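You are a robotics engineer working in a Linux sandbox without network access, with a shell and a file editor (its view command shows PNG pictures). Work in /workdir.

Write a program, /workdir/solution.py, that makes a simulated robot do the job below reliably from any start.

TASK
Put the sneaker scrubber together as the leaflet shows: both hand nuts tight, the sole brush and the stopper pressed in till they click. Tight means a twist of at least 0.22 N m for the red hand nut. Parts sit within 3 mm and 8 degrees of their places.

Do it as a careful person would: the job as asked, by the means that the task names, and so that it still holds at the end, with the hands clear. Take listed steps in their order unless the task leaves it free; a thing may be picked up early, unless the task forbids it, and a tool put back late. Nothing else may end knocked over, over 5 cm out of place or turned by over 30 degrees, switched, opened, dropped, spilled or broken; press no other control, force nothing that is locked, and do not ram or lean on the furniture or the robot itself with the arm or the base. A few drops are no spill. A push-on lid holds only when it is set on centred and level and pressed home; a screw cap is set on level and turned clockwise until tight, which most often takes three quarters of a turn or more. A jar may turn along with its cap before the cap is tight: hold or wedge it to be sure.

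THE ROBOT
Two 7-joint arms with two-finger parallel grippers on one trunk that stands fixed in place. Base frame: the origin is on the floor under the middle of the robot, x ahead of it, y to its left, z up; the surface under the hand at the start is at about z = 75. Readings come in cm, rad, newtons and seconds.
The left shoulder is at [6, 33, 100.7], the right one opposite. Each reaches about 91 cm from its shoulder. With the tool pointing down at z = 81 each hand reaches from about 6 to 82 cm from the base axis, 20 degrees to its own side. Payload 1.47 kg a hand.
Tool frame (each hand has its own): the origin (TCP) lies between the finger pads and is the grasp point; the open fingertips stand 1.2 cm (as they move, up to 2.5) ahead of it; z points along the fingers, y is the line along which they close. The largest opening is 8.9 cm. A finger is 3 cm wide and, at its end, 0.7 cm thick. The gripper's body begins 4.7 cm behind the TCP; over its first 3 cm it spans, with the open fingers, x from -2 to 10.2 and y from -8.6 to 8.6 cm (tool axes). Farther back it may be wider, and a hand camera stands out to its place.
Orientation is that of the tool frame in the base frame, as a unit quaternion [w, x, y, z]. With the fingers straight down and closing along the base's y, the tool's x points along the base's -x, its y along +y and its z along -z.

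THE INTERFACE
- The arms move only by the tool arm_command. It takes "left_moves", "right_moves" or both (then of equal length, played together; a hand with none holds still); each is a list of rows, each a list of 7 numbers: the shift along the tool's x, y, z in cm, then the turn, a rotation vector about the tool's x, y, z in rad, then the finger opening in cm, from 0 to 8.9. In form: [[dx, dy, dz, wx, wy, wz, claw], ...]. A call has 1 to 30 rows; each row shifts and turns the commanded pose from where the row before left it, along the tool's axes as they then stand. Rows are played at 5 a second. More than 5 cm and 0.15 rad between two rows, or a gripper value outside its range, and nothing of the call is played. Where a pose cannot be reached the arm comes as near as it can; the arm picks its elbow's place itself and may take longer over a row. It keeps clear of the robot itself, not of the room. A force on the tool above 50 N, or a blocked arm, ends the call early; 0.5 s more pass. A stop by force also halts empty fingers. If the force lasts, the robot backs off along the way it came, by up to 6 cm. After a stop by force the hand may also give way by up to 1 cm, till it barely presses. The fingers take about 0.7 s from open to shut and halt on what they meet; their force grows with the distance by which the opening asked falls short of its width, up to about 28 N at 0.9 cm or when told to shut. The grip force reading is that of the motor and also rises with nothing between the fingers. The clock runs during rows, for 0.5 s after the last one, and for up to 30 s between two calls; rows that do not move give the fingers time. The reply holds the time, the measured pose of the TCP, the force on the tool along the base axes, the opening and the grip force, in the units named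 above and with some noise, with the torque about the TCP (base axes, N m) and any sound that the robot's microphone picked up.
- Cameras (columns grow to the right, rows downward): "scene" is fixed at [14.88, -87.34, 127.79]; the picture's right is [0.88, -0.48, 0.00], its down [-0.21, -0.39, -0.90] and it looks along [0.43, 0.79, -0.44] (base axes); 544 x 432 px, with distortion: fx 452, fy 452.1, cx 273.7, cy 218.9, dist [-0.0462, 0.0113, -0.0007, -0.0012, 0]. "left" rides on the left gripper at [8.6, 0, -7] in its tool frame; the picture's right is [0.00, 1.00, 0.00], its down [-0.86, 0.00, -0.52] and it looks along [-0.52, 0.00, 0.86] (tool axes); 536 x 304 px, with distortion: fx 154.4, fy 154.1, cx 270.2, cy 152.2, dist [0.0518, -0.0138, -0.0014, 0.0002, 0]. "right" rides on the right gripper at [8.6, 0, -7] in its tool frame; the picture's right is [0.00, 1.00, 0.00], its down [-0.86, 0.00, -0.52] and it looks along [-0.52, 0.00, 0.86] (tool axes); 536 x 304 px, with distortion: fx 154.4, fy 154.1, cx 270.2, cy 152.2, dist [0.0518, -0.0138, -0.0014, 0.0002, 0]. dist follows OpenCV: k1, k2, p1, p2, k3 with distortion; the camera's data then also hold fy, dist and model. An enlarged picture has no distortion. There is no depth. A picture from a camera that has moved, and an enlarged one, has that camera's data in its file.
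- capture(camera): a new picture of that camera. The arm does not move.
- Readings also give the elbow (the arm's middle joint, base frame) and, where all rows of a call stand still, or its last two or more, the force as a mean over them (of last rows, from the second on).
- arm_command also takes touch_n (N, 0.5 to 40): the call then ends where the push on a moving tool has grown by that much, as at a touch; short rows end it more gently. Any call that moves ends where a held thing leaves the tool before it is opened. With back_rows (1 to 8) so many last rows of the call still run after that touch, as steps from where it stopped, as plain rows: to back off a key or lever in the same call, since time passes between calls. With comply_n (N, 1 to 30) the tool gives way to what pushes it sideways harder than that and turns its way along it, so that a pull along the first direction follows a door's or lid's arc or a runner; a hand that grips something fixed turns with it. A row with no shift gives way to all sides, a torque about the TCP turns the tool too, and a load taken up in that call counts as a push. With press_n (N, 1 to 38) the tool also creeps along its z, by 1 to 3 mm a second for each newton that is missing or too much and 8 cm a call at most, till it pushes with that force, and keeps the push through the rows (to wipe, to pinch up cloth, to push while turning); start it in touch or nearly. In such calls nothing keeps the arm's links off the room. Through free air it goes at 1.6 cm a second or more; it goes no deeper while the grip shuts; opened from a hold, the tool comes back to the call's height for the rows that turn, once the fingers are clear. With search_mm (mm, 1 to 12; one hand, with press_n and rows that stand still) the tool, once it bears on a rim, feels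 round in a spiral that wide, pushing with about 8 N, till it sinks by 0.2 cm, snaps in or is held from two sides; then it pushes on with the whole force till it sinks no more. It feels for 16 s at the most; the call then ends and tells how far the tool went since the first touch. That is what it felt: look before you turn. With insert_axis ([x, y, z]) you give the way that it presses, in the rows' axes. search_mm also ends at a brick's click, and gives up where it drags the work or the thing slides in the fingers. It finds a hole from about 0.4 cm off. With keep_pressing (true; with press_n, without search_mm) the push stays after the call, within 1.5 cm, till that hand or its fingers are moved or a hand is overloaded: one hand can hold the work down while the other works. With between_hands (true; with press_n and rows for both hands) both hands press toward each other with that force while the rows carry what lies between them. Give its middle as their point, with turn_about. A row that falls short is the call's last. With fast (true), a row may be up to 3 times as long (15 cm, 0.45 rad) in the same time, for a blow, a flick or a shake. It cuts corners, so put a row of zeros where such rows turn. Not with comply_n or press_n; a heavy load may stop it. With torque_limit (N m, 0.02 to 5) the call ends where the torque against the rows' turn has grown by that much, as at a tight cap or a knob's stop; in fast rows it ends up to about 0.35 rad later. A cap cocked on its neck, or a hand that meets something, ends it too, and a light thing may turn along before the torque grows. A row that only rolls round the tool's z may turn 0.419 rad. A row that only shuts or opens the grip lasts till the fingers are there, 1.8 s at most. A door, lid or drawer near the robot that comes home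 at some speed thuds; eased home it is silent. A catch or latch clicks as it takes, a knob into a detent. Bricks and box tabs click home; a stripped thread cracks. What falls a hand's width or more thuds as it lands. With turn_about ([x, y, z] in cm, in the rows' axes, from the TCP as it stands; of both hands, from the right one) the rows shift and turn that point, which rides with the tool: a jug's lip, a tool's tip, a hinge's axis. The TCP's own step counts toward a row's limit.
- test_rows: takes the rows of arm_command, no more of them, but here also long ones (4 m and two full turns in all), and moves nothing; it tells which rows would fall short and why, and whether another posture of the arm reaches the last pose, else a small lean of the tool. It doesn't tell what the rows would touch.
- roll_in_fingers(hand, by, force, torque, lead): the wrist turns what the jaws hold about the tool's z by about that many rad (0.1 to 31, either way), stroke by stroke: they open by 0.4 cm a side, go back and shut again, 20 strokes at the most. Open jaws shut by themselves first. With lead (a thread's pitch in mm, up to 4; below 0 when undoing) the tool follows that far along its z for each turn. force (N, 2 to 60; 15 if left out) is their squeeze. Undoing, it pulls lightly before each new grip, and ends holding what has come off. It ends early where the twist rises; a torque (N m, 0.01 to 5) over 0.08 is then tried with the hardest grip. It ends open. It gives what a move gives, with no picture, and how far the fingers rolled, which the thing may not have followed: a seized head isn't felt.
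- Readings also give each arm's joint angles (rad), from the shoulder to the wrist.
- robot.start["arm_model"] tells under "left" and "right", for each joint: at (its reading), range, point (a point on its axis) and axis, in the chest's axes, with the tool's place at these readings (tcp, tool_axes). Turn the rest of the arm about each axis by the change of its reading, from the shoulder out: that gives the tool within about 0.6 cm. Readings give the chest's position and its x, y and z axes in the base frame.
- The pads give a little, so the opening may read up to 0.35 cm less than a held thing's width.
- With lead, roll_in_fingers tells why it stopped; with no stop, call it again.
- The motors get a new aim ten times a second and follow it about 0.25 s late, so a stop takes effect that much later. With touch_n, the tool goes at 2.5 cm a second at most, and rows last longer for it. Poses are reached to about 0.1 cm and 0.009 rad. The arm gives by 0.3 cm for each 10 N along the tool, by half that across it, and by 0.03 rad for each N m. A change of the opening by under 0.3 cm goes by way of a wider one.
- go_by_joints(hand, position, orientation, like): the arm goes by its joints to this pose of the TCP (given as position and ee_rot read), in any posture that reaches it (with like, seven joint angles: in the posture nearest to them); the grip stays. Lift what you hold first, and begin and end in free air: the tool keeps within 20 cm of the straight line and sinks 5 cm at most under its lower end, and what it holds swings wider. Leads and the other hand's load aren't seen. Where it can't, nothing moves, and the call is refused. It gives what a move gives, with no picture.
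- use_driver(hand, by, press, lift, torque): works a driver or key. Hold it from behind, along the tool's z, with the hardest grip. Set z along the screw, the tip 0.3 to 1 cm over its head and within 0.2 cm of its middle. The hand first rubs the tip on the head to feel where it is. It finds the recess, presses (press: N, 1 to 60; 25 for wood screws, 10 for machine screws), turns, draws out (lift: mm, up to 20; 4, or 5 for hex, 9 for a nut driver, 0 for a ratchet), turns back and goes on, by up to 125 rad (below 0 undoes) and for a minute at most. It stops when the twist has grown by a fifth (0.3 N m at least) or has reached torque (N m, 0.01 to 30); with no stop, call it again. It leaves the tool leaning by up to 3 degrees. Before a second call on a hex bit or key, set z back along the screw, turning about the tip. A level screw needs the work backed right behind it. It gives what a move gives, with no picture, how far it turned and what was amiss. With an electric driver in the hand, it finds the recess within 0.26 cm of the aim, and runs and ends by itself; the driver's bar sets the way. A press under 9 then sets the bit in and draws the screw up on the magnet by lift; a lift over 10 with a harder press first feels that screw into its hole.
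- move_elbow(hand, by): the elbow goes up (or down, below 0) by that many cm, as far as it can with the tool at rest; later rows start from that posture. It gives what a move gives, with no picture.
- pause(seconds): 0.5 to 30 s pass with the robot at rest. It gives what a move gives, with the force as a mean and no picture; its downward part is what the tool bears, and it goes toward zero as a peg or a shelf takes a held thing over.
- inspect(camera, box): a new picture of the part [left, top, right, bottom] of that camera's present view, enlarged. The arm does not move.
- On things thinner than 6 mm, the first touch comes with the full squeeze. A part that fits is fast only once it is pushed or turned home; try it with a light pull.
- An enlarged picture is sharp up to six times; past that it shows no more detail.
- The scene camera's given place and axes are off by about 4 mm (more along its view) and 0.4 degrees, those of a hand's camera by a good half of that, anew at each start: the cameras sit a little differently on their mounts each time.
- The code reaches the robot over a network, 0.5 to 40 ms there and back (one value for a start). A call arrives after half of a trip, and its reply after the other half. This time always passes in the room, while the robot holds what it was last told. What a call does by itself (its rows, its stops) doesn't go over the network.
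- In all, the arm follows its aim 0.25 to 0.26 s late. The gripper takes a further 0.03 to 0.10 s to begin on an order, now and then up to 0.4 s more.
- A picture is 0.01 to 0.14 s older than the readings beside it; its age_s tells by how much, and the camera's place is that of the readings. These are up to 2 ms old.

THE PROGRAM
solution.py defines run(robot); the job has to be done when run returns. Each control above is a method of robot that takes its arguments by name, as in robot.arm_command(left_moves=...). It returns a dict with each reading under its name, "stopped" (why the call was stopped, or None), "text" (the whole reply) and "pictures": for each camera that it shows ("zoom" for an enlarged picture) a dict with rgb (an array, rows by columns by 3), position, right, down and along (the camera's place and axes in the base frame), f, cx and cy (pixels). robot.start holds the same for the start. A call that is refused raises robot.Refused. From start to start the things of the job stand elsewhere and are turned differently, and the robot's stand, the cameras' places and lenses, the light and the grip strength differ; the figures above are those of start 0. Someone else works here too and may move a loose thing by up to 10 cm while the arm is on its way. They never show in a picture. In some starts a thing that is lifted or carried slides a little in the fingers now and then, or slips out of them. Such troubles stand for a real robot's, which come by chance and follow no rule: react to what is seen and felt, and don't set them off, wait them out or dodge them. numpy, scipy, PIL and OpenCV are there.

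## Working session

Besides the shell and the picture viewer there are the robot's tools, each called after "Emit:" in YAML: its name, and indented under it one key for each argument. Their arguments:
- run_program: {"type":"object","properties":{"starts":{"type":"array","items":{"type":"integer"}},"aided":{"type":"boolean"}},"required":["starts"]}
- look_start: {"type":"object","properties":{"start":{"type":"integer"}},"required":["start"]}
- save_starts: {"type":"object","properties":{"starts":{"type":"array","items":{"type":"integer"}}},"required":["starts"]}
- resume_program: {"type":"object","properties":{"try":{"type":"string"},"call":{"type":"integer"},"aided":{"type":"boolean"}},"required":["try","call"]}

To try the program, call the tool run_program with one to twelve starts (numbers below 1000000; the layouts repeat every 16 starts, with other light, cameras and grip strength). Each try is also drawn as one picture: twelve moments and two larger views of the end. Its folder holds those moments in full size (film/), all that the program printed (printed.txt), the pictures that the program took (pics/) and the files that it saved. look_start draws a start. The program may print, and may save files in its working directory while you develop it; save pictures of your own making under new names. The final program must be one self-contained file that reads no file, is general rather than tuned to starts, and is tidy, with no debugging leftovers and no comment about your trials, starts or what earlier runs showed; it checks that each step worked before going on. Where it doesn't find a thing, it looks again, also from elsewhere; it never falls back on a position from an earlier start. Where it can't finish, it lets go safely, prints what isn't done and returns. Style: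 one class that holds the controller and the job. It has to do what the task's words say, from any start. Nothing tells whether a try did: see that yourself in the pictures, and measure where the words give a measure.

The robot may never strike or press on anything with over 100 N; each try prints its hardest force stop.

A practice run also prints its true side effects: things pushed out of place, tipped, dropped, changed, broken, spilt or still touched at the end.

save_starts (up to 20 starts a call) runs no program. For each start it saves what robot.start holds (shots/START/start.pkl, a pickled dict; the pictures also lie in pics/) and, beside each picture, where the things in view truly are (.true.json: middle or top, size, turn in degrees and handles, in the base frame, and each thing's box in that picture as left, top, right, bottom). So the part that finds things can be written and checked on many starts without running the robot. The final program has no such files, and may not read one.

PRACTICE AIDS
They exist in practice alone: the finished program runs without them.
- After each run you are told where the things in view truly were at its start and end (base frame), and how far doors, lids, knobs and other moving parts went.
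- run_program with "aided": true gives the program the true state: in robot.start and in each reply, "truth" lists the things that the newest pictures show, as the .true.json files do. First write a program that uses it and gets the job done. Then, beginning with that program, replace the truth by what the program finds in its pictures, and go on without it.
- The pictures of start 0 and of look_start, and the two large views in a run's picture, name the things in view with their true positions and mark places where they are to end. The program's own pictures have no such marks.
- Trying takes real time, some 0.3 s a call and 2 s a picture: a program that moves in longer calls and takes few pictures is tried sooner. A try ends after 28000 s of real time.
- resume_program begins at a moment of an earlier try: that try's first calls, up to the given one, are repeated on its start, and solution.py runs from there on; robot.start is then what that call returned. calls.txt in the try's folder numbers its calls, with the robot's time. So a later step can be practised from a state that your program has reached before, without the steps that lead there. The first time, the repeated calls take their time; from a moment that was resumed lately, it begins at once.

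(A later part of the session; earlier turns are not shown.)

```bash
cd /workdir && wc src/*.py && sed -n 1,330p src/d_job.py
```

```text
  100   711  4724 src/a_head.py
  259  1641 12980 src/b_vision.py
   76   516  3617 src/c_arm.py
  502  3051 27131 src/d_job.py
  937  5919 48452 total
class ScrubberAssembly:
    """Finds the kit, plans each hand's way and fits the parts one after another."""

    PARK_JOINTS = [-0.28, -0.68, 0.26, 2.41, 0.23, 0.89, -0.13]
    CLEAR = SPINDLE_TOP + 2.5

    def __init__(self, robot):
        self.robot = robot
        self.reading = robot.start
        self.arms, self.aim, self.stance, self.opening = {}, {}, {}, {}
        for hand in HANDS:
            self.arms[hand] = {key: np.array(value, float) for key, value in robot.start["arm_model"][hand].items()}
            self.arms[hand].update(chest=np.array(robot.start["chest position"]),
                                   chest_axes=np.transpose(robot.start["chest axes"]))
            self.stance[hand], self.opening[hand] = np.zeros(5), 8.0
            self.resync(hand)
        self.mounts = {hand: np.zeros(6) for hand in HANDS}
        self.white = {}
        self.base = self.leaflet = self.wall = self.clutter = self.route = None
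        self.parts = []
        self.todo = [(STOPPER, (0, SOCKET_Y, 0)), (SOLE, (0, FRAME_Y, 0))]
        self.todo += [(kind, (x, 0, 0)) for kind in STACK for x in (SPINDLE_X, -SPINDLE_X)]

    # ------------------------------------------------------------ moving

    def sense(self, hand, name):
        return np.array(self.reading[f"{hand}_{name}"], float)

    def pose(self, hand):
        return self.sense(hand, "position"), Rotation.from_quat(np.roll(self.sense(hand, "ee_rot"), -1)).as_matrix()

    def resync(self, hand):
        """Take the measured pose as the commanded one, as the robot does after a stop."""
        tcp, tool = self.aim[hand] = self.pose(hand)
        heading = self.stance[hand][3]
        heading += wrap(np.arctan2(tool[0, 1], -tool[1, 1]) - heading)
        self.stance[hand] = np.array([*tcp, heading, np.arcsin(tool[2, 0])])

    def move(self, hand, *goals, opening=None, step=4.0, swing=0.14, still=0, **guard):
        """Go straight from stance to stance. A guard's stop gives False; other stops raise."""
        self.opening[hand] = opening = float(self.opening[hand] if opening is None else opening)
        rows = []
        for goal in goals:
            change = goal - self.stance[hand]
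            count = int(max(np.linalg.norm(change[:3]) / step, np.linalg.norm(change[3:]) / swing)) + 1
            for point in np.linspace(self.stance[hand], goal, count + 1)[1:]:
                tcp, tool = self.aim[hand]
                # The robot rounds each row, so the remainder is carried into the next one.
                shift = np.round((point[:3] - tcp) @ tool, 2)
                turn = np.round(Rotation.from_matrix(tool.T @ attitude(*point[3:])).as_rotvec(), 3)
                self.aim[hand] = tcp + tool @ shift, tool @ Rotation.from_rotvec(turn).as_matrix()
                rows.append([*shift.tolist(), *turn.tolist(), opening])
            self.stance[hand] = np.array(goal)
        rows += [[0.0] * 6 + [opening]] * still
        heard = ""
        for first in range(0, len(rows), 30):
            self.reading = self.robot.arm_command(**{hand + "_moves": rows[first:first + 30]}, **guard)
            heard = self.reading["text"] = heard + self.reading["text"]
            stopped = self.reading["stopped"] or ("out of reach" in heard and "a pose was out of reach")
            if stopped:
                self.resync(hand)
                if guard and "asked" in stopped:
                    return False
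                raise RuntimeError(stopped)
        return True

    def rise(self, hand, z, **options):
        """Lift the TCP straight up to z, unless it is higher already."""
        goal = self.stance[hand].copy()
        goal[2] = z
        return self.stance[hand][2] >= z or self.move(hand, goal, **options)

    def park(self, hand):
        """Bring an empty hand out of the way, with its elbow tucked in and its wrist mid-range."""
        home = np.array([46.0, 31.0 * HANDS[hand], 110.0, 0.0, 0.5])
        tool = attitude(*home[3:])
        if abs(self.stance[hand] - home).max() > 0.3:
            self.rise(hand, 104.0)
            self.reading = self.robot.go_by_joints(
                hand=hand, position=home[:3].tolist(), like=self.PARK_JOINTS,
                orientation=np.roll(Rotation.from_matrix(tool).as_quat(), 1).tolist())
            self.stance[hand], self.aim[hand] = home, (home[:3], tool)
            if self.reading["stopped"]:
                self.resync(hand)
                raise RuntimeError(self.reading["stopped"])

    def use(self, hand):
        """Leave the table to one hand."""
        self.park("right" if hand == "left" else "left")

    # ------------------------------------------------------------ looking

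    def snap(self, hand, box):
        """An enlarged picture from a hand, its colours relative to the table's."""
        picture = self.robot.inspect(camera=hand, box=[float(edge) for edge in box])["pictures"]["zoom"]
        white = self.white.setdefault(hand, np.median(picture["rgb"], (0, 1)) + 1.0)
        tcp, tool = self.pose(hand)
        return mounted(dict(picture, rgb=np.float32(picture["rgb"] / white), hand=hand, tcp=tcp, tool=tool),
                       self.mounts[hand])

    def look(self, hand, point, radius):
        """An enlarged picture of what lies within radius of a point."""
        tcp, tool = self.pose(hand)
        camera = mounted(dict(self.robot.start["pictures"][hand], tcp=tcp, tool=tool), self.mounts[hand])
        size = np.array(camera["rgb"].shape[1::-1])
        depth = (point - camera["eye"]) @ camera["axes"][:, 2]
        half = size * np.clip(radius * camera["f"] / depth / size[1], 1 / 12, 0.49)
        middle = np.clip(project(camera, point), half, size - half - 0.01)
        return self.snap(hand, [*(middle - half), *(middle + half)])

    def spot(self, hand, kind, point, within):
        """A close look for a part whose underside should be near a point."""
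        view = self.look(hand, point + kind.height * UP, kind.radius + within)
        found = find_parts(view, kind, point, within)
        return found[0] if found else None

    def overlook(self, x, y):
        """A picture of a stretch of the table from high above."""
        hand = "left" if y > 5 else "right"
        self.use(hand)
        self.rise(hand, 104.0)
        self.move(hand, stance([x, y, 117.0], 0.0, 0.26, CAMERA_AT), opening=8.9, still=3)
        return self.snap(hand, [170, 48, 372, 165])

    def note_parts(self, views):
        """Put the loose parts that the views show on the list, in place of what was there."""
        def overlap(one, other):
            return np.linalg.norm(one.at - other.at) < 0.7 * (one.kind.radius + other.kind.radius)

        found = [part for view in views for kind in KINDS
                 for part in find_parts(view, kind, at_height(view["eye"] - [1, 0, 0], TABLE), (15, 27))]
        fresh = []
        for part in sorted(found, key=lambda part: -part.score):
            on_base = np.all(abs(to_frame(self.base, part.at)[:2]) < BODY_HALF)
            behind, aside, _ = to_frame(self.leaflet, part.at)
            printed = behind > 0 and abs(aside) < LEAFLET_HALF
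            if part.score > 0.45 and not (on_base or printed or any(overlap(part, other) for other in fresh)):
                fresh.append(part)
        self.parts = fresh + [part for part in self.parts if not any(overlap(part, other) for other in fresh)]

    def survey(self):
        """Find the base, the leaflet and the parts, and calibrate both cameras on the base."""
        spots = [(58, 30), (75, 30), (40, 30), (58, -40), (40, -40), (40, -3), (58, -3), (75, -3), (75, -40)]
        tiles = [self.overlook(x, y) for x, y in spots]
        score, base = find_base(tiles)
        if score < 0.25:
            raise RuntimeError("the base is not in sight")
        middle, views = to_world(base, PLATE * UP), []
        for hand in ("right", "left"):
            self.use(hand)
            away = middle - self.arms[hand]["point"][0]
            for turn, tilt, z in ((-0.8, 0.4, 111.0), (0.0, 0.78, 114.0), (0.0, 0.3, 118.0), (0.8, 0.4, 111.0)):
                heading = np.arctan2(away[1], away[0]) + turn * HANDS[hand]
                self.move(hand, stance(at_height(middle - [6, 0, 0], z), heading, tilt, CAMERA_AT), still=5)
                views.append(self.look(hand, middle, 11))
        base, mounts, agreeing = fit_base(views, base, self.mounts, (14, 6, 2.5, 2), True)
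        if agreeing < 50:
            raise RuntimeError("the base could not be measured")
        self.base, self.mounts = base, mounts
        tiles = [mounted(tile, mounts[tile["hand"]]) for tile in tiles]
        self.leaflet = find_leaflet(tiles, base)
        self.parts = []
        self.note_parts(tiles)
        self.wall, self.clutter = find_wall(tiles, self.parts), find_clutter(tiles, self.parts)
        self.park("left")

    def loose(self, kind):
        """The likeliest parts of a kind, as many as are still needed."""
        parts = sorted((part for part in self.parts if part.kind is kind), key=lambda part: -part.score)
        return parts[:sum(wanted is kind for wanted, _ in self.todo)]

    def search(self, kind, near):
        """Look over the table, from near outwards, until every missing part of a kind is seen."""
        spots = [(x, y) for x in (36, 50, 63, 76) for y in (-42, -18, 6, 30)]
        spots.sort(key=lambda spot: np.hypot(spot[0] - near[0], (spot[1] - near[1]) / 2))
        for x, y in [np.clip(near[:2], (36, -42), (76, 30))] + spots:
            self.note_parts([self.overlook(x, y)])
            if len(self.loose(kind)) == sum(wanted is kind for wanted, _ in self.todo):
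                break
        for hand in HANDS:
            self.park(hand)

    def base_in_place(self):
        """Whether a parked hand still sees the base where it was measured."""
        for hand in ("right", "left"):
            view = self.look(hand, to_world(self.base, PLATE * UP), 11)
            base, _, agreeing = fit_base([view], self.base, self.mounts, (5, 2.5, 2), False)
            if agreeing > 50 and abs((base - self.base) * [1, 1, SPINDLE_X]).max() < 0.2:
                return True
        return False

    # ------------------------------------------------------------ planning

    def posts(self, part=None, place=None):
        """Upright cylinders (x, y, radius, top) to avoid, but for one part and one place."""
        posts = [[*other.at[:2], other.kind.radius, other.at[2] + other.kind.height]
                 for other in self.parts if other is not part and other.score > 0.55]
        fitted = [(STOPPER, (0, SOCKET_Y, 0)), (SOLE, (0, FRAME_Y, 0))]
        for x in (SPINDLE_X, -SPINDLE_X):
            fitted += [(kind, (x, 0, 0)) for kind in STACK]
            if place != (x, 0, 0):
                posts.append([*to_world(self.base, (x, 0, 0))[:2], 0.7, SPINDLE_TOP])
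        posts += [[*to_world(self.base, at)[:2], kind.radius, kind.seat + kind.height]
                  for kind, at in fitted if at != place and (kind, at) not in self.todo]
        return np.array(posts)

    def hazard(self, hand, joints, stances, shape, posts):
        """Cost of postures: it grows near obstacles and the arm's limits, and is huge at them."""
        arm, idle = self.arms[hand], "right" if hand == "left" else "left"
        tcp, tool, _, points = chain(arm, joints)
        centres, radii = balls(tcp, tool, points, shape)
        x, y, z = centres.transpose(2, 0, 1)[..., None]
        along, across, height = to_frame(self.base, centres).transpose(2, 0, 1)
        behind, aside, _ = to_frame(self.leaflet, centres).transpose(2, 0, 1)
        distances, grid = self.clutter
        cells = ((centres[..., :2] - grid.origin) * grid.scale).transpose(2, 0, 1)
        gaps = np.min([
            outside(map_coordinates(distances, cells, order=1, mode="nearest"), height - CLUTTER_TOP),
            outside(np.hypot(x - posts[:, 0], y - posts[:, 1]) - posts[:, 2], z - posts[:, 3]).min(2),
            outside(abs(along) - BODY_HALF[0], abs(across) - BODY_HALF[1], height - PLATE),
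            outside(0.95 * (LEAFLET_LEAN * (height - TABLE) - behind) - 0.5,
                    abs(aside) - LEAFLET_HALF - 0.5, height - LEAFLET_TOP),
            outside(x - 53, 21 - y * HANDS[idle], 106 - z)[..., 0],
            self.wall - 0.5 - y[..., 0]], 0) - radii
        slack = np.minimum(joints - arm["range"][:, 0], arm["range"][:, 1] - joints)
        limbs = np.linalg.norm(points[:, [3, 4, 4]] - points[:, [1, 3, 1]], axis=2)
        spare = limbs @ [1, 1, -1]
        lost = np.linalg.norm(tcp - stances[:, :3], axis=1) > 0.3
        cost = (np.maximum(2 - gaps, 0) ** 2).sum(1) + (np.maximum(2.5 - 5 * slack, 0) ** 2).sum(1)
        cost += 0.3 * np.maximum(5 - spare, 0) ** 2
        return cost + 1e3 * ((gaps.min(1) < 0.15) | (slack.min(1) < 0.15) | (spare < 1.5) | lost)

    def rehearse(self, hand, joints, start, goals, shape, posts, steps):
        """Simulate straight moves, one per row of goals; gives the last joints and the costs."""
        joints, worst, travel = np.broadcast_to(joints, (len(goals), 7)), 0, 0
        for share in np.arange(1, steps + 1) / steps:
            stances = start + share * (goals - start)
            before, joints = joints, follow(self.arms[hand], joints, stances)
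            travel = travel + abs(joints - before).sum(1)
            worst = np.maximum(worst, self.hazard(hand, joints, stances, shape, posts))
        return joints, worst + 0.2 * travel

    def reachable(self, hand, stances):
        """Ask the robot itself whether it can follow a way."""
        way = np.vstack([self.stance[hand], stances])
        way = np.vstack([np.linspace(a, b, 4, endpoint=False) for a, b in zip(way, way[1:])] + [way[-1]])
        tools = attitude(way[:, 3], way[:, 4])
        rows = [[*((b[:3] - a[:3]) @ tool).tolist(), *Rotation.from_matrix(tool.T @ then).as_rotvec().tolist(), 5.0]
                for a, b, tool, then in zip(way, way[1:], tools, tools[1:])]
        return "short" not in self.robot.test_rows(**{hand + "_moves": rows})["text"]

    def routes(self, hand, part, place):
        """The best ways for one hand to take a part and bring it to a place."""
        kind, goal = part.kind, to_world(self.base, place)
        heights = (self.CLEAR,) if kind in STACK else (PLATE + 7, self.CLEAR)
        pick = part.yaw + np.pi * np.array([-0.5, 0.5]) if kind is SOLE else np.radians(np.arange(-170, 171, 10))
        pick, rank, height = (a.ravel() for a in np.meshgrid(wrap(pick), np.arange(len(kind.tilts)), heights))
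        tilt = np.radians(kind.tilts)[rank]
        offset = grip_offset(kind, tilt)
        over, grasp = (stance(at, pick, tilt, offset) for at in (at_height(part.at, height), part.at))
        wide, posts = hand_shape(kind.width + 1.5), self.posts(part)
        joints, there = self.rehearse(hand, self.sense(hand, "joint angles"), self.stance[hand], over, wide, posts, 10)
        cost = there + 2.0 * rank - 0.1 * HANDS[hand] * goal[1]
        cost += self.rehearse(hand, joints, over, grasp, wide, posts, 5)[1]

        period = 2 * np.pi / (kind.fold or 12)
        turns = wrap(self.base[2] - part.yaw, period) * (kind.fold > 0) + period * np.arange(-9, 10)
        index, turn = (a.ravel() for a in np.meshgrid(np.argsort(cost)[:16], turns))
        keep = (abs(pick[index] + turn) < 3.3) & (cost[index] < 1e3)
        index, put = index[keep], (pick[index] + turn)[keep]
        if not len(index):
            return []
        above, home = (stance(at_height(goal, z), put, tilt[index], offset[index])
                       for z in (height[index], lowest_hold(kind)))
        joints, carry = self.rehearse(hand, joints[index], over[index], above, wide, posts, 10)
        cost = cost[index] + carry + self.rehearse(hand, joints, above, home, wide, self.posts(part, place), 4)[1]
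        return [SimpleNamespace(hand=hand, part=part, kind=kind, place=place, cost=cost[k], tilt=tilt[i],
                                offset=offset[i], height=height[i], pick=pick[i], put=put[k],
                                way=[over[i], grasp[i], over[i], above[k], home[k]])
                for k in np.argsort(cost)[:6] for i in [index[k]] if cost[k] < 1e3]

    def choose(self, routes):
        """The cheapest route that the robot can follow."""
        for route in sorted(routes, key=lambda route: route.cost):
            if self.reachable(route.hand, route.way):
                return route
        raise RuntimeError("no hand has a free way")

    def strokes(self, hand, place):
        """The best ways for one hand to turn a nut, from the heading pick back to the heading put."""
        nut, shape = to_world(self.base, place), hand_shape(NUT.width + 1.2)
        grid = np.meshgrid(np.arange(-30, 181, 15), (60, 90, 120, 180, 240), (0, 15, 25, 35))
        pick, sweep, tilt = (np.radians(a.ravel()) for a in grid)
        offset = grip_offset(NUT, tilt)
        way = [stance(at_height(nut, z), heading, tilt, offset) for z, heading in
               ((self.CLEAR + 1, pick), (NUT.seat, pick), (NUT.seat, pick - sweep), (self.CLEAR + 3, pick - sweep))]
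        joints, start, cost = self.sense(hand, "joint angles"), self.stance[hand], 25 / sweep
        for goals, steps in zip(way, (10, 1, 14, 1)):
            joints, more = self.rehearse(hand, joints, start, goals, shape, self.posts(place=place), steps)
            start, cost = goals, cost + more
        return [SimpleNamespace(hand=hand, kind=NUT, cost=cost[i], tilt=tilt[i], offset=offset[i],
                                pick=pick[i], put=pick[i] - sweep[i], way=[goals[i] for goals in way])
                for i in np.argsort(cost)[:6] if cost[i] < 1e3]

    # ------------------------------------------------------------ handling

    def bring(self, point, heading, **options):
        """Move the hand at work so that the underside of its part comes to a point."""
        route = self.route
        return self.move(route.hand, stance(point, heading, route.tilt, route.offset), **options)

    def held_at(self):
        tcp, tool = self.pose(self.route.hand)
        return tcp + tool @ self.route.offset

    def holding(self):
        route = self.route
        return (self.opening[route.hand] < route.kind.width
                and abs(self.sense(route.hand, "gripper_width") - route.kind.width) < 0.4)

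    def approach(self, kind, place):
        """Bring a hand over a part of the kind, look at it and settle the route."""
        if not self.loose(kind):
            raise RuntimeError("none is in sight")
        side = to_world(self.base, place)[1] - self.base[1]
        for part in sorted(self.loose(kind), key=lambda part: -side * part.at[1]):
            routes = [route for hand in HANDS for route in self.routes(hand, part, place)]
            if routes:
                break
        self.route = route = self.choose(routes)
```

```bash
cd /workdir && sed -n 330,700p src/d_job.py; cat dev/hook.py; cat dev/tp.py
```

```text
        self.route = route = self.choose(routes)
        self.move(route.hand, route.way[0], opening=kind.width + 1.5, still=3)
        seen = self.spot(route.hand, kind, part.at, 4.0)
        self.parts = [other for other in self.parts if other is not part]
        if not seen or seen.score < 0.45:
            raise RuntimeError("it is not where it was")
        self.parts.append(seen)
        self.route = self.choose(self.routes(route.hand, seen, place))

    def pick(self):
        """Go down beside the part, make sure that it is still there, and grip it."""
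        route = self.route
        hand, kind, part = route.hand, route.kind, route.part
        self.move(hand, route.way[0], stance(part.at + 4 * UP, route.pick, route.tilt, route.offset), step=3, still=3)
        seen = self.spot(hand, kind, part.at, 1.2)
        if not seen or (kind.fold and abs(wrap(seen.yaw - part.yaw, 2 * np.pi / kind.fold)) > 0.12):
            raise RuntimeError("it was moved")
        if kind.fold == 6 or np.linalg.norm(seen.at - part.at) > 0.4:
            part.at = seen.at
        if not self.bring(part.at, route.pick, step=0.4, still=3, touch_n=5):
            raise RuntimeError("the fingers met something")
        self.move(hand, opening=0, still=3)
        if not self.holding():
            raise RuntimeError("the grip missed")
        tcp, tool = self.pose(hand)
        route.offset = (part.at - tcp) @ tool * [1, 0, 1]

    def carry(self):
        """Lift the part and take it over its place."""
        route = self.route
        self.move(route.hand, *route.way[2:4], step=3)

    def line_up(self):
        """Hover just over the place, and measure how the part sits in the fingers."""
        route = self.route
        hand, kind = route.hand, route.kind
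        z = SPINDLE_TOP + 1.0 if kind in STACK else PLATE + 2.0
        self.bring(at_height(to_world(self.base, route.place), z), route.put, step=1.0, still=4)
        if not self.holding():
            raise RuntimeError("it slipped out of the fingers")
        seen = self.spot(hand, kind, self.held_at(), 1.0)
        if seen and kind.fold == 6:
            tcp, tool = self.pose(hand)
            route.offset = (seen.at - tcp) @ tool
            route.put += wrap(self.base[2] - seen.yaw, np.pi / 3)
        self.bring(at_height(to_world(self.base, route.place), z - 0.5), route.put, step=0.3, still=2)

    def thread(self):
        """Lower a bored part down its spindle, easing it wherever it catches."""
        route = self.route
        goal, low = to_world(self.base, route.place), lowest_hold(route.kind)
        for twist in np.radians((0, 0, 5, -5, 10, -10, 0)):
            free = self.bring(at_height(goal, max(low - 0.3, HEX_TOP - 1)), route.put + twist, step=0.25, touch_n=6) \
                if self.held_at()[2] > HEX_TOP - 1 else True
            free = free and self.bring(at_height(goal, low - 0.2), route.put + twist, step=0.45, still=2, touch_n=8)
            at = self.held_at()
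            if at[2] < low + 0.2 and self.holding():
                return
            if at[2] > SPINDLE_TOP - 0.6 or not self.holding():
                self.line_up()
                goal = to_world(self.base, route.place)
            else:
                self.bring(at_height(goal, at[2] + 0.4), route.put, step=0.2)
        raise RuntimeError("it does not go down the spindle")

    def press(self):
        """Push the stopper or the sole brush home until it clicks."""
        route = self.route
        hand, goal = route.hand, to_world(self.base, route.place)
        self.bring(at_height(goal, route.kind.seat - 0.5), route.put, step=0.12, still=2, touch_n=10)
        if "snap" not in self.reading["text"]:
            self.reading = self.robot.arm_command(**{hand + "_moves": [[0.0] * 7] * 3}, press_n=15, search_mm=5,
                                                  insert_axis=(-self.aim[hand][1][2]).tolist())
            self.resync(hand)
        if "snap" not in self.reading["text"]:
            raise RuntimeError("it did not click")

    def release(self):
        route = self.route
        self.move(route.hand, opening=route.kind.width + 1.2, still=1)
        self.rise(route.hand, self.CLEAR + 4, step=2.5)

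    def screw(self, place):
        """Turn the nut that sits on a spindle's tip down, stroke by stroke, until it is tight."""
        self.route = route = self.choose([stroke for hand in HANDS for stroke in self.strokes(hand, place)])
        hand, nut, loose = route.hand, to_world(self.base, place), NUT.width + 1.2

        def turn(heading, z, swing, **guard):
            count = int(abs(heading - self.stance[hand][3]) / swing) + 1
            start = self.stance[hand][2] + (self.aim[hand][1] @ route.offset)[2]
            headings, heights = np.linspace((self.stance[hand][3], start), (heading, z), count + 1)[1:].T
            return self.move(hand, *stance(at_height(nut, heights), headings, route.tilt, route.offset), **guard)

        self.move(hand, route.way[0], opening=loose)
        if not self.move(hand, route.way[1], step=0.5, still=2, touch_n=5):
            raise RuntimeError("the fingers met something")
        turned, stops = 0.0, 0
        while turned < 12 * 2 * np.pi:
            z = NUT.seat - min(0.85, PITCH * turned / (2 * np.pi))
            self.move(hand, opening=0, still=1)
            if not self.holding():
                raise RuntimeError("the nut is not on the spindle")
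            lead = PITCH * (route.pick - route.put) / (2 * np.pi) + 0.08 * (turned < 2 * np.pi)
            free = turn(route.put, z - lead, 0.13 if turned < 5.2 * 2 * np.pi else 0.06, torque_limit=TIGHT)
            turned += route.pick - self.stance[hand][3]
            self.move(hand, opening=loose, still=1)
            stops = 0 if free else stops + 1
            if stops == 2:
                break
            turn(route.pick, z - lead, 0.13, still=1)
        self.rise(hand, self.CLEAR + 4, step=2.5)
        if stops < 2 or turned < 5 * 2 * np.pi:
            raise RuntimeError("the nut did not run down and tighten")

    def let_go(self):
        """Put a part that is still in the fingers back where it lay, and clear the table."""
        route = self.route
        if route:
            if self.holding() and hasattr(route, "part"):
                self.rise(route.hand, route.way[3][2], step=1.0)
                self.move(route.hand, route.way[2], stance(route.part.at + 2 * UP, route.pick, route.tilt, route.offset), step=3)
                self.bring(route.part.at, route.pick, step=0.3, touch_n=4)
            self.release()
        for hand in HANDS:
            self.park(hand)

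    # ------------------------------------------------------------ the job

    def install(self, kind, place):
        self.approach(kind, place)
        self.pick()
        self.carry()
        self.line_up()
        if kind in STACK:
            self.thread()
        else:
            self.press()
        self.release()
        self.move(self.route.hand, still=2)
        self.spot(self.route.hand, kind, at_height(to_world(self.base, place), kind.seat), 2.0)
        self.parts = [part for part in self.parts if part is not self.route.part]
        self.park(self.route.hand)
        if kind is NUT:
            self.screw(place)
            self.park(self.route.hand)

    def work(self):
        for hand in HANDS:
            self.rise(hand, 111.0)
            self.park(hand)
        setbacks, near = 0, None
        while self.todo and setbacks < 3:
            kind, place = self.todo[0]
            self.route = None
            try:
                if self.base is None or not self.base_in_place():
                    self.survey()
                elif setbacks:
                    self.search(kind, self.base if near is None else near)
                self.install(kind, place)
                self.todo.pop(0)
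                setbacks = 0
            except RuntimeError as setback:
                print(f"{kind.name}: {setback}")
                setbacks += 1
                near = self.held_at() if self.route else None
                self.let_go()


def run(robot):
    job = ScrubberAssembly(robot)
    job.work()
    print("Not done: " + ", ".join(kind.name for kind, _ in job.todo) if job.todo else "The scrubber is assembled.")


# ======== development hook ========
import pickle, time as _time
np.set_printoptions(precision=2, suppress=True, linewidth=200)
_log = open('log.txt', 'w')
def _p(job, *a): print('%7.1f' % job.reading['time'], '#%d' % job.robot.n, *a, file=_log, flush=True)
class _Robot:
    def __init__(s, r): s.r = r; s.start = r.start; s.Refused = r.Refused; s.n = 0; s.truth = r.start.get('truth')
    def __getattr__(s, name):
        def call(**k):
            s.n += 1
            try: out = getattr(s.r, name)(**k)
            except s.Refused as e: _p(s.job, 'REFUSED', name, e); raise
            if out.get('truth'): s.truth = out['truth']
            ex = [l.replace('the force on the tool changed by as much as was asked','TOUCH').split('; the commanded')[0][:170] for l in out['text'].split('\n') if l and not l.startswith(('left_', 'right_', 'chest', 'time', 'stops so', 'every row', 'left joints', 'right joints'))]
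            if ex and name != 'inspect': _p(s.job, '   >', name, ex)
            return out
        return call
def _wrap(name, after):
    f = getattr(ScrubberAssembly, name)
    def g(s, *a, **k):
        try: r = f(s, *a, **k)
        except RuntimeError as e:
            if not hasattr(e, 'told'): e.told = 1; _p(s, '!!! SETBACK in', name, e)
            raise
        after(s, r, *a); return r
    setattr(ScrubberAssembly, name, g)
def _snap(s, v, *a):
    d = dict(v); d['white'] = s.white[v['hand']]; d['rgb'] = np.uint8(np.round(v['rgb'] * d['white'])); d['truth'] = s.robot.truth
    d['base'] = s.base; d['mounts'] = s.mounts
    pickle.dump(d, open('v%04d.pkl' % s.robot.n, 'wb'))
def _spot(s, r, hand, kind, point, *a):
    pickle.dump((kind.name, point, a), open('s%04d.pkl' % s.robot.n, 'wb'))
    _p(s, '  spot', kind.name, point, *((r.at - point, 'yaw %.1f score %.2f' % (np.degrees(r.yaw), r.score)) if r else ('NONE',)))
def _state(tag):
    def f(s, r, *a):
        h = s.route.hand
        _p(s, ' ', tag, s.held_at() - (to_world(s.base, s.todo[0][1]) if s.base is not None else 0), 'F', s.sense(h, 'force'), 'w', s.sense(h, 'gripper_width'), 'q', s.sense(h, 'joint angles'))
    return f
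def _choose(s, r, *a): _p(s, 'route', r.kind.name, r.hand, 'cost %.1f' % r.cost, 'tilt/pick/put', np.degrees([r.tilt, r.pick, r.put]).round())
def _survey(s, r, *a):
    _p(s, 'base', s.base, 'leaflet', s.leaflet, s.mounts)
    _p(s, [(p.kind.name, *p.at[:2].round(1).tolist(), round(float(p.score), 2)) for p in s.parts])
def _save(s, r, *a):
    d = {k: v for k, v in s.__dict__.items() if k not in ('robot', 'route', 'parts', 'todo', 'reading')}
    d['parts'] = [dict(vars(p), kind=p.kind.name) for p in s.parts]; d['left'] = len(s.todo) - 1
    pickle.dump(d, open('state%04d.pkl' % s.robot.n, 'wb')); _p(s, 'DONE', a[0].name)
_wrap('snap', _snap); _wrap('spot', _spot); _wrap('choose', _choose); _wrap('survey', _survey); _wrap('search', _survey); _wrap('install', _save)
for _n in ('line_up', 'thread', 'press', 'screw'): _wrap(_n, _state(_n))
_fit = fit_base
def fit_base(views, base, *a):
    r = _fit(views, base, *a); print('          fit_base', (r[0] - base) * [1, 1, 57.3], r[2], file=_log); return r
_init = ScrubberAssembly.__init__
def _newinit(s, robot):
    r = _Robot(robot); r.job = s; _init(s, r); pickle.dump(r.truth, open('truth.pkl', 'wb'))
ScrubberAssembly.__init__ = _newinit
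import pickle,time,sys
from dev.main import *
from lay import truth
np.set_printoptions(precision=2,suppress=True,linewidth=170)
def mk(s):
    st=pickle.load(open(f'shots/{s}/start.pkl','rb'))
    j=ScrubberAssembly(SimpleNamespace(start=st)); j.reading=dict(st)
    for h in HANDS:
        home=np.array([46.0, 31.0 * HANDS[h], 110.0, 0.0, 0.5]);q=np.array([j.PARK_JOINTS])
        for _ in range(4): q=follow(j.arms[h],q,home[None])
        j.reading[h+'_joint angles']=q[0]; j.stance[h]=home
    return j
def fill(j,s):
    for t in truth(s):
        if t['name']=='scrubber base': j.base=np.array([*t['centre'][:2],np.radians(t['yaw'])]);continue
        k=[k for k in KINDS if t['name'].split()[0]==k.name.split()[0] or t['name'].endswith(k.name)][0]
        j.parts.append(SimpleNamespace(kind=k,at=np.array([*t['centre'][:2],75]),yaw=np.radians(t['yaw']),score=.8))
    j.leaflet=np.array([min(j.base[0]+18,83),j.base[1],0])
def sim(j,verbose=True):
    o=[]
    while j.todo:
        k,pl=j.todo[0];side=to_world(j.base,pl)[1]-j.base[1]
        for part in sorted(j.loose(k),key=lambda p:-side*p.at[1])[:1]:
            R=sorted([r for h in HANDS for r in j.routes(h,part,pl)],key=lambda r:r.cost)
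            j.parts=[p for p in j.parts if p is not part]
            if not R: o.append(f'{k.name[:4]} NONE {part.at[:2]}')
            elif R[0].cost>12 or round(np.degrees(R[0].tilt))!=k.tilts[0]: r=R[0];o.append(f'{k.name[:4]} {r.hand[0]} {r.cost:.0f} {np.degrees([r.tilt,r.pick,r.put]).round().astype(int)}')
        if k is NUT:
            R=sorted([r for h in HANDS for r in j.strokes(h,pl)],key=lambda r:r.cost)
            o.append('scr NONE' if not R else f'scr {R[0].hand[0]} {np.degrees([R[0].tilt,R[0].pick,R[0].put]).round().astype(int)}')
        j.todo.pop(0)
    return o

import glob,os
def fromrun(d):
    s=int(d.split('start')[1]);j=mk(s%16)
    st=pickle.load(open(sorted(glob.glob(d+'/state*.pkl'))[0],'rb'));j.base=st['base'];j.mounts=st['mounts']
    V=[]
    for f in sorted(glob.glob(d+'/v*.pkl'))[:9]:
        v=pickle.load(open(f,'rb'));v['rgb']=np.float32(v['rgb']/v['white']);V.append(mounted(v,j.mounts[v['hand']]))
    c=d+'/cache.pkl'
    if not os.path.exists(c):
        j.leaflet=find_leaflet(V,j.base);j.note_parts(V)
        pickle.dump((j.leaflet,[dict(vars(p),kind=KINDS.index(p.kind)) for p in j.parts],find_wall(V,j.parts),find_clutter(V,j.parts)),open(c,'wb'))
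    j.leaflet,P,j.wall,j.clutter=pickle.load(open(c,'rb'));j.parts=[SimpleNamespace(**dict(p,kind=KINDS[p['kind']])) for p in P]
    return j
if __name__=='__main__':
  for d in sys.argv[1:]:
    j=fromrun(d);t=time.time();print(d[-8:],len(j.parts),j.wall,'; '.join(sim(j)),round(time.time()-t))
```

```bash
cd /workdir && cat src/b_vision.py
```

```text
# ---------------------------------------------------------------- pictures

def mounted(view, mount):
    """The view with its camera placed by the tool's pose and the mount's small error."""
    turn = Rotation.from_rotvec(mount[3:]).as_matrix()
    return dict(view, eye=view["tcp"] + view["tool"] @ (CAMERA_AT + mount[:3]),
                axes=view["tool"] @ turn @ CAMERA_AXES)


def project(view, points):
    rays = (points - view["eye"]) @ view["axes"]
    return view["f"] * rays[..., :2] / rays[..., 2:] + [view["cx"], view["cy"]]


def make_grid(centre, half, scale):
    """A level raster with scale cells to the cm; rows run along x, columns along y."""
    cells = np.round(np.multiply(half, [scale, scale])).astype(int)
    return SimpleNamespace(origin=np.asarray(centre[:2]) - cells / scale,
                           shape=tuple(2 * cells + 1), scale=scale)


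def grid_lines(grid):
    """The x of a grid's rows and the y of its columns."""
    return [start + np.arange(count) / grid.scale for start, count in zip(grid.origin, grid.shape)]


def flatten(view, image, grid, z):
    """An image of the view's size laid out on the grid at height z; NaN where unseen."""
    lens = np.array([[view["f"], 0, view["cx"]], [0, view["f"], view["cy"]], [0, 0, 1]])
    plane = np.column_stack([[0, 1 / grid.scale, 0], [1 / grid.scale, 0, 0],
                             np.append(grid.origin, z) - view["eye"]])
    return cv2.warpPerspective(np.float32(image), lens @ view["axes"].T @ plane, grid.shape[::-1],
                               flags=cv2.INTER_LINEAR | cv2.WARP_INVERSE_MAP,
                               borderValue=(np.nan,) * 3)


def painted(rgb, paint):
    """Mask of one paint in an image whose colours are relative to the table's."""
    hue, saturation, value = cv2.split(cv2.cvtColor(np.nan_to_num(rgb), cv2.COLOR_RGB2HSV))
    if paint == "grey":
        return np.float32((saturation < 0.25) & (value > 0))
    middle, spread = HUES[paint]
    return np.float32((abs(wrap(hue - middle, 360)) < spread) & (saturation > 0.2))


def edges(rgb):
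    """Edge strength from 0 to about 1, as complex numbers of twice the normal's angle."""
    shade = cv2.GaussianBlur(np.log(rgb + 0.1), (0, 0), 0.8)
    along_x, along_y = np.gradient(shade, axis=(0, 1))
    field = np.nan_to_num(((along_x + 1j * along_y) ** 2).mean(2))
    return field / (cv2.dilate(abs(field), np.ones((3, 3))) + 0.025 ** 2)


def correlate(field, kernel):
    """The field's mean under a kernel, at every cell; both may be complex."""
    kernel = kernel / abs(kernel).sum()
    total = cv2.filter2D(np.float32(field.real), -1, np.float32(kernel.real), borderType=cv2.BORDER_CONSTANT)
    if np.iscomplexobj(kernel):
        total += cv2.filter2D(np.float32(field.imag), -1, np.float32(kernel.imag), borderType=cv2.BORDER_CONSTANT)
    return total


def offsets(reach, scale):
    """The cells of a kernel as complex numbers x + iy."""
    steps = np.arange(-int(reach * scale + 3), int(reach * scale + 3) + 1) / scale
    return steps[:, None] + 1j * steps


def annulus(inner, outer, scale):
    """Kernel for the edges that run round the centre between two radii."""
    cells = offsets(outer, scale)
    outside = (abs(cells) - np.clip(abs(cells), inner, outer)) * scale
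    return np.exp(-2 * outside ** 2 + 2j * np.angle(cells))


def find_round(view, kind, grid, z):
    """Turned parts standing at height z, told by their paint, circles and smooth top face."""
    scale, face = grid.scale, kind.width / 2
    top = flatten(view, view["rgb"], grid, z + kind.height)
    field = edges(top)
    if kind is STOPPER:
        flange = edges(flatten(view, view["rgb"], grid, z + 0.9))
        second = correlate(flange, annulus(kind.radius, kind.radius, scale))
        plain = abs(annulus(0, 0.4, scale))
    else:
        second = correlate(field, annulus(BORE - 0.03, BORE + 0.03, scale))
        plain = abs(annulus(BORE + 0.35, face - 0.3, scale))
    cues = [correlate(field, annulus(face - 0.03, face, scale)), second, 1 - 2 * correlate(abs(field), plain)]
    cover = correlate(painted(top, kind.paint), plain)
    score = np.cbrt(np.prod(np.clip(cues, 0, 1), 0)) * np.clip(2 * cover - 0.2, 0, 1)
    peaks = (score > 0.3) & (score == cv2.dilate(score, np.ones((int(3 * scale) | 1,) * 2)))
    cells = np.indices(grid.shape)
    found = []
    for peak in np.argwhere(peaks):
        distance = np.hypot(*(cells - peak[:, None, None])) / scale
        if kind in (BLACK, WHITE) and view["eye"][2] - z > 30:
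            bristles, around = (np.nan_to_num(top[abs(distance - r) < 0.4, 1]) for r in (2.7, 5.4))
            if (np.percentile(bristles, 70) < 0.55 * np.percentile(around, 70)) != (kind is BLACK):
                continue
        weight = np.maximum(score - 0.8 * score[tuple(peak)], 0) * (distance < 3 / scale)
        middle = grid.origin + (cells * weight).sum((1, 2)) / weight.sum() / scale
        flats = (field[abs(distance - BORE) < 0.1] ** 3).sum()
        found.append(SimpleNamespace(kind=kind, at=np.append(middle, z), yaw=np.angle(flats) / 6,
                                     score=float(score[tuple(peak)])))
    return found


def find_solid(view, kind, grid, z):
    """The nut or the sole brush standing at height z, told by its painted cross-section."""
    levels, size = ((0.9, 2.2), (3.15, 3.35)) if kind is NUT else ((0.1, 2.4), (4.0, 8.0))
    mask = np.min([painted(flatten(view, view["rgb"], grid, z + h), kind.paint) for h in levels], 0)
    speck = np.ones((int(0.3 * grid.scale) | 1,) * 2)
    mask = cv2.morphologyEx(cv2.morphologyEx(np.uint8(mask), cv2.MORPH_CLOSE, speck), cv2.MORPH_OPEN, speck)
    found = []
    for outline in cv2.findContours(mask, cv2.RETR_EXTERNAL, cv2.CHAIN_APPROX_NONE)[0]:
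        hull = np.float32(cv2.convexHull(outline)[:, 0, ::-1] / grid.scale)
        middle, sides, degrees = cv2.minAreaRect(hull)
        score = 1 - 2 * abs((np.sort(sides) + 1 / grid.scale) / size - 1).max()
        if score > 0.25:
            yaw = np.radians(degrees + 90 * (sides[0] > sides[1]))
            found.append(SimpleNamespace(kind=kind, at=np.append(grid.origin + middle, z), yaw=yaw, score=score))
    return found


def find_parts(view, kind, centre, half):
    """Parts of a kind within half of centre, their undersides at its height; best first."""
    scale = min(40.0, view["f"] / np.linalg.norm(view["eye"] - centre))
    grid = make_grid(centre, np.add(half, kind.radius + 1), scale)
    found = (find_solid if kind in (NUT, SOLE) else find_round)(view, kind, grid, centre[2])
    return sorted((p for p in found if np.all(abs(p.at - centre)[:2] <= half)), key=lambda p: -p.score)


def mosaic(views, z, measure, pool=np.nanmean):
    """A measure of the pictures over the whole table at height z, and its coarse grid."""
    fine, coarse = (make_grid((60, 0), (42, 66), scale) for scale in (10, 2))
    layers = []
    for view in views:
        rgb = flatten(view, view["rgb"], fine, z)
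        layer = np.pad(np.where(np.isnan(rgb[..., 0]), np.nan, measure(rgb)), 2, "edge")
        layers.append(layer.reshape(coarse.shape[0], 5, -1, 5).mean((1, 3)))
    layers = np.array(layers)
    layers[:, np.isnan(layers).all(0)] = 0
    return pool(layers, 0), coarse


def best_frame(grid, yaws, rate):
    """The frame (x, y, yaw) at which the map that rate gives for a yaw is highest."""
    best = (-np.inf, None)
    for yaw in yaws:
        _, score, _, cell = cv2.minMaxLoc(rate(yaw))
        if score > best[0]:
            best = score, np.append(grid.origin + np.divide(cell[::-1], grid.scale), yaw)
    return best


def find_base(views):
    """Score and rough frame of the base, from its edges and its teal rim."""
    field, grid = mosaic(views, PLATE, edges)
    teal, _ = mosaic(views, PLATE, lambda rgb: painted(rgb, "teal"), np.nanmax)
    points, normals = base_edges(1000 * UP)
    cells = offsets(17, grid.scale)

    def rate(yaw):
        outline = np.zeros_like(cells)
        rows, columns, _ = np.round(points @ spin(yaw).T * grid.scale).astype(int).T + len(cells) // 2
        outline[rows, columns] = ((normals[:, 0] + 1j * normals[:, 1]) * np.exp(1j * yaw)) ** 2
        local = cells * np.exp(-1j * yaw)
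        beyond = np.maximum(abs(local.real) - PLATE_HALF[0], abs(local.imag) - PLATE_HALF[1])
        return correlate(field, outline) + 0.2 * correlate(teal, 1.0 * (abs(beyond - 0.2) < 0.3))

    return best_frame(grid, np.radians(np.arange(0, 360, 2)), rate)


def find_leaflet(views, base):
    """Frame of the middle of the leaflet's foot: a straight edge with print behind it."""
    field, grid = mosaic(views, TABLE, edges)
    busy, _ = mosaic(views, TABLE, lambda rgb: abs(edges(rgb)) > 0.6)
    behind = grid_lines(grid)[0][:, None] > base[0] + 10
    cells = offsets(LEAFLET_HALF + 5, grid.scale)

    def rate(yaw):
        local = cells * np.exp(-1j * yaw)
        within = abs(local.imag) < LEAFLET_HALF
        sheet = within & (abs(local.real - 1.5) < 1.5)
        around = ~sheet & (abs(local.imag) < LEAFLET_HALF + 4) & (abs(local.real + 0.5) < 2.5)
        foot = (within & (abs(local.real) < 0.4)) * np.exp(2j * yaw)
        return behind * (correlate(field, foot) + correlate(busy, 1.0 * sheet) - 2 * correlate(busy, 1.0 * around))

    return best_frame(grid, np.radians(np.arange(-30, 31, 1.5)), rate)[1]


def find_wall(views, parts):
    """The y of the table's left edge, along which a wall may stand."""
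    field, grid = mosaic(views, TABLE, edges)
    _, y = grid_lines(grid)
    straight = -field.real.mean(0) * (y > max(part.at[1] for part in parts))
    return y[straight > 0.6 * straight.max()][0] if straight.max() > 0.12 else y[-1]


def find_clutter(views, parts):
    """Level distance to whatever else stands beside the kit, as a map with its grid."""
    def foreign(rgb):
        _, saturation, value = cv2.split(cv2.cvtColor(np.nan_to_num(rgb, nan=1.0), cv2.COLOR_RGB2HSV))
        table = cv2.morphologyEx(value, cv2.MORPH_CLOSE, np.ones((101, 101)))
        return (value < 0.7 * np.minimum(table, 1.1)) | (saturation > 0.3)

    taken = 0
    for z in (TABLE, TABLE + 6):
        share, grid = mosaic(views, z, foreign, np.nanmin)
        taken = taken | np.uint8(share > 0.5)
    x, y = grid_lines(grid)
    sideways = [part.at[1] for part in parts]
    taken[taken.mean(1) > 0.4] = 0  # the floor in front of the table
    taken[:, (taken.mean(0) > 0.4) | ((y > min(sideways)) & (y < max(sideways)))] = 0
    for part in parts:
        taken[np.hypot(x[:, None] - part.at[0], y - part.at[1]) < part.kind.radius + 2.5] = 0
    taken = cv2.morphologyEx(taken, cv2.MORPH_OPEN, cv2.getStructuringElement(cv2.MORPH_ELLIPSE, (5, 5)))
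    return cv2.distanceTransform(1 - taken, cv2.DIST_L2, 5) / grid.scale, grid


def trace_base(view, base, reach):
    """Where the base's edges lie within reach pixels of where they are expected."""
    points, normals = base_edges(to_frame(base, view["eye"]))
    pixels = project(view, to_world(base, points))
    tangents = project(view, to_world(base, points + 0.01 * np.cross(normals, UP))) - pixels
    across = tangents[:, ::-1] * [1, -1] / np.linalg.norm(tangents, axis=1)[:, None]
    steps = np.arange(-reach - 2, reach + 2.01, 0.25)
    lines = np.float32(pixels[:, None] + steps[:, None] * across[:, None])
    red = cv2.remap(cv2.GaussianBlur(view["rgb"][..., 0], (0, 0), 0.7), lines, None,
                    cv2.INTER_LINEAR, borderValue=np.nan)
    slope = np.nan_to_num(4 * gaussian_filter1d(red, 2, axis=1, order=1)[:, 7:-7])
    rows, best = np.arange(len(slope)), slope[:, 1:-1].argmax(1) + 1
    before, peak, after = (slope[rows, best + k] for k in (-1, 0, 1))
    shift = steps[best + 7] + 0.125 * np.clip((before - after) / (before - 2 * peak + after - 1e-9), -2, 2)
    seen = (peak > 0.02) & (peak >= np.maximum(before, after))
    return points[seen], (pixels + shift[:, None] * across)[seen], across[seen]


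def fit_base(views, base, mounts, reaches, free_mounts):
    """Fit the base's frame, and if asked the cameras' mounts, to its edges in the views.

    Also gives the number of edge points per view that agree with the result.
    """
    def unpack(x):
        return dict(zip(HANDS, x[3:].reshape(2, 6))) if free_mounts else mounts

    def misses(x):
        return np.concatenate([
            ((project(mounted(view, unpack(x)[view["hand"]]), to_world(x, points)) - pixels) * across).sum(1)
            for view, (points, pixels, across) in zip(views, traces)])

    x = np.concatenate([base] + [mounts[hand] for hand in HANDS if free_mounts])
    guess, trust = x, np.array(([0.1, 0.1, 1] + 2 * [0.3, 0.3, 0.3, 9, 9, 9])[:len(x)])
    for reach in reaches:
        traces = [trace_base(mounted(view, unpack(x)[view["hand"]]), x, reach) for view in views]
        x = least_squares(lambda x: np.append(misses(x), trust * (x - guess)), x, loss="cauchy", f_scale=reach / 5).x
    return x[:3], unpack(x), (abs(misses(x)) < 0.6).sum() / len(views)
```

```bash
cd /workdir && ls; ls shots | head -50; ls runs; cat lay.py; cat dev/show.py; cat dev/tv.py; cat mont.py; nproc
```

```text
__pycache__
build.sh
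dev
lay.py
lst.py
m1.png
m2.png
mont.py
pics
runs
shots
solution.py
src
start0
t.py
0
1
10
11
12
13
14
15
2
3
4
5
6
7
8
9
002_start2
003_start2
004_start2
005_start2
006_start0
006_start10
006_start11
006_start12
006_start14
006_start15
006_start4
006_start7
007_start0
007_start7
008_start2
009_start1
010_start1
011_start1
012_start1
013_start21
014_start16
014_start17
014_start20
014_start23
014_start25
014_start27
014_start28
014_start30
import json,glob,pickle,sys,cv2,numpy as np
col={'black':(30,30,30),'blue':(255,80,0),'green':(0,160,0),'orange':(0,128,255),'red':(0,0,220),'scrubber':(140,140,0),'steel':(150,150,150),'white':(255,255,255),'yellow':(0,220,240)}
def truth(s):
    th={}
    for f in glob.glob(f'shots/{s}/pics/*.true.json'):
        for t in json.load(open(f))['things']:
            th[(t['name'],tuple(t['centre']))]=t
    return list(th.values())
if __name__=='__main__':
  W=np.full((4*280,4*440,3),200,np.uint8)
  for s in range(16):
    im=W[280*(s//4):280*(s//4+1),440*(s%4):440*(s%4+1)]
    P=lambda x,y:(int(220-y*4),int(280-(x-25)*4))
    T=truth(s)
    for t in T:
        c=col.get(t['name'].split()[0],(255,0,255))
        x,y,_=t['centre']
        if t['size'][0]==t['size'][1]: cv2.circle(im,P(x,y),int(t['size'][0]*2),c,-1)
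        else:
            a=np.radians(t['yaw']);R=np.array([[np.cos(a),-np.sin(a)],[np.sin(a),np.cos(a)]])
            pts=[P(*(np.array([x,y])+R@np.array([i*t['size'][0]/2,j*t['size'][1]/2]))) for i,j in((1,1),(1,-1),(-1,-1),(-1,1))]
            cv2.fillPoly(im,[np.array(pts)],c)
        if t['name']=='scrubber base': print(s,len(T),t['centre'],t['yaw'],set(u['tilt'] for u in T), json.load(open(f'shots/{s}/pics/000_scene.json'))['position'], json.load(open(f'shots/{s}/pics/000_left.json'))['f'])
    cv2.putText(im,str(s),(5,20),0,.7,(0,0,0),2);cv2.rectangle(im,(0,0),(439,279),(0,0,0))
    for x in (40,60,80): cv2.putText(im,str(x),(410,P(x,0)[1]),0,.4,(0,0,0),1)
  cv2.imwrite('m1.png',W)
import sys,glob
from dev.util import *
d=glob.glob(f'runs/{sys.argv[1]}*')[0]
ims=[]
for n in sys.argv[4:]:
    dd=d
    if ':' in n: r,n=n.split(':'); dd=glob.glob(f'runs/{r}*')[0]
    v=load(f'{dd}/v{int(n):04d}.pkl');im=np.uint8(255*(v['rgb'][...,::-1]/255.)**.7);sc=float(sys.argv[3])
    im=cv2.resize(im,None,fx=sc,fy=sc,interpolation=cv2.INTER_AREA);cv2.putText(im,n,(3,14),0,.5,(0,0,255));ims.append(im)
cv2.imwrite('m1.png',tile(ims,int(sys.argv[2])))
import pickle,glob,sys,time,numpy as np,cv2
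np.set_printoptions(precision=2,suppress=True,linewidth=170)
exec(open('/workdir/src/a_head.py').read()+open('/workdir/src/b_vision.py').read())
from dev.util import tile,load
def oldview(f,h,white,m=np.zeros(6)):
    c=load(f);p,R=c['pose'][h]
    return mounted(dict(rgb=np.float32(c['rgb']/white),f=c['f'],cx=c['cx'],cy=c['cy'],tcp=p,tool=R,hand=h),m)
def view(f,mounts=None):
    v=load(f);v['rgb']=np.float32(v['rgb']/v['white'])
    return mounted(v,mounts[v['hand']]) if mounts else v
def state(d,k=0): return load(sorted(glob.glob(d+'/state*.pkl'))[k])
def tiles(d):
    st=state(d);return [view(f,st['mounts']) for f in sorted(glob.glob(d+'/v*.pkl'))[:9]],st
import sys
from PIL import Image
def mont(files,out,cols=3,scale=1.0):
    ims=[Image.open(f).convert('RGB') for f in files]
    ims=[i.resize((int(i.width*scale),int(i.height*scale)),Image.LANCZOS) for i in ims]
    w=max(i.width for i in ims);h=max(i.height for i in ims)
    rows=(len(ims)+cols-1)//cols
    W=Image.new('RGB',(w*cols,h*rows))
    for k,i in enumerate(ims): W.paste(i,(w*(k%cols),h*(k//cols)))
    W.save(out)
if __name__=='__main__':
    mont(sys.argv[4:],sys.argv[1],int(sys.argv[2]),float(sys.argv[3]))
2
```

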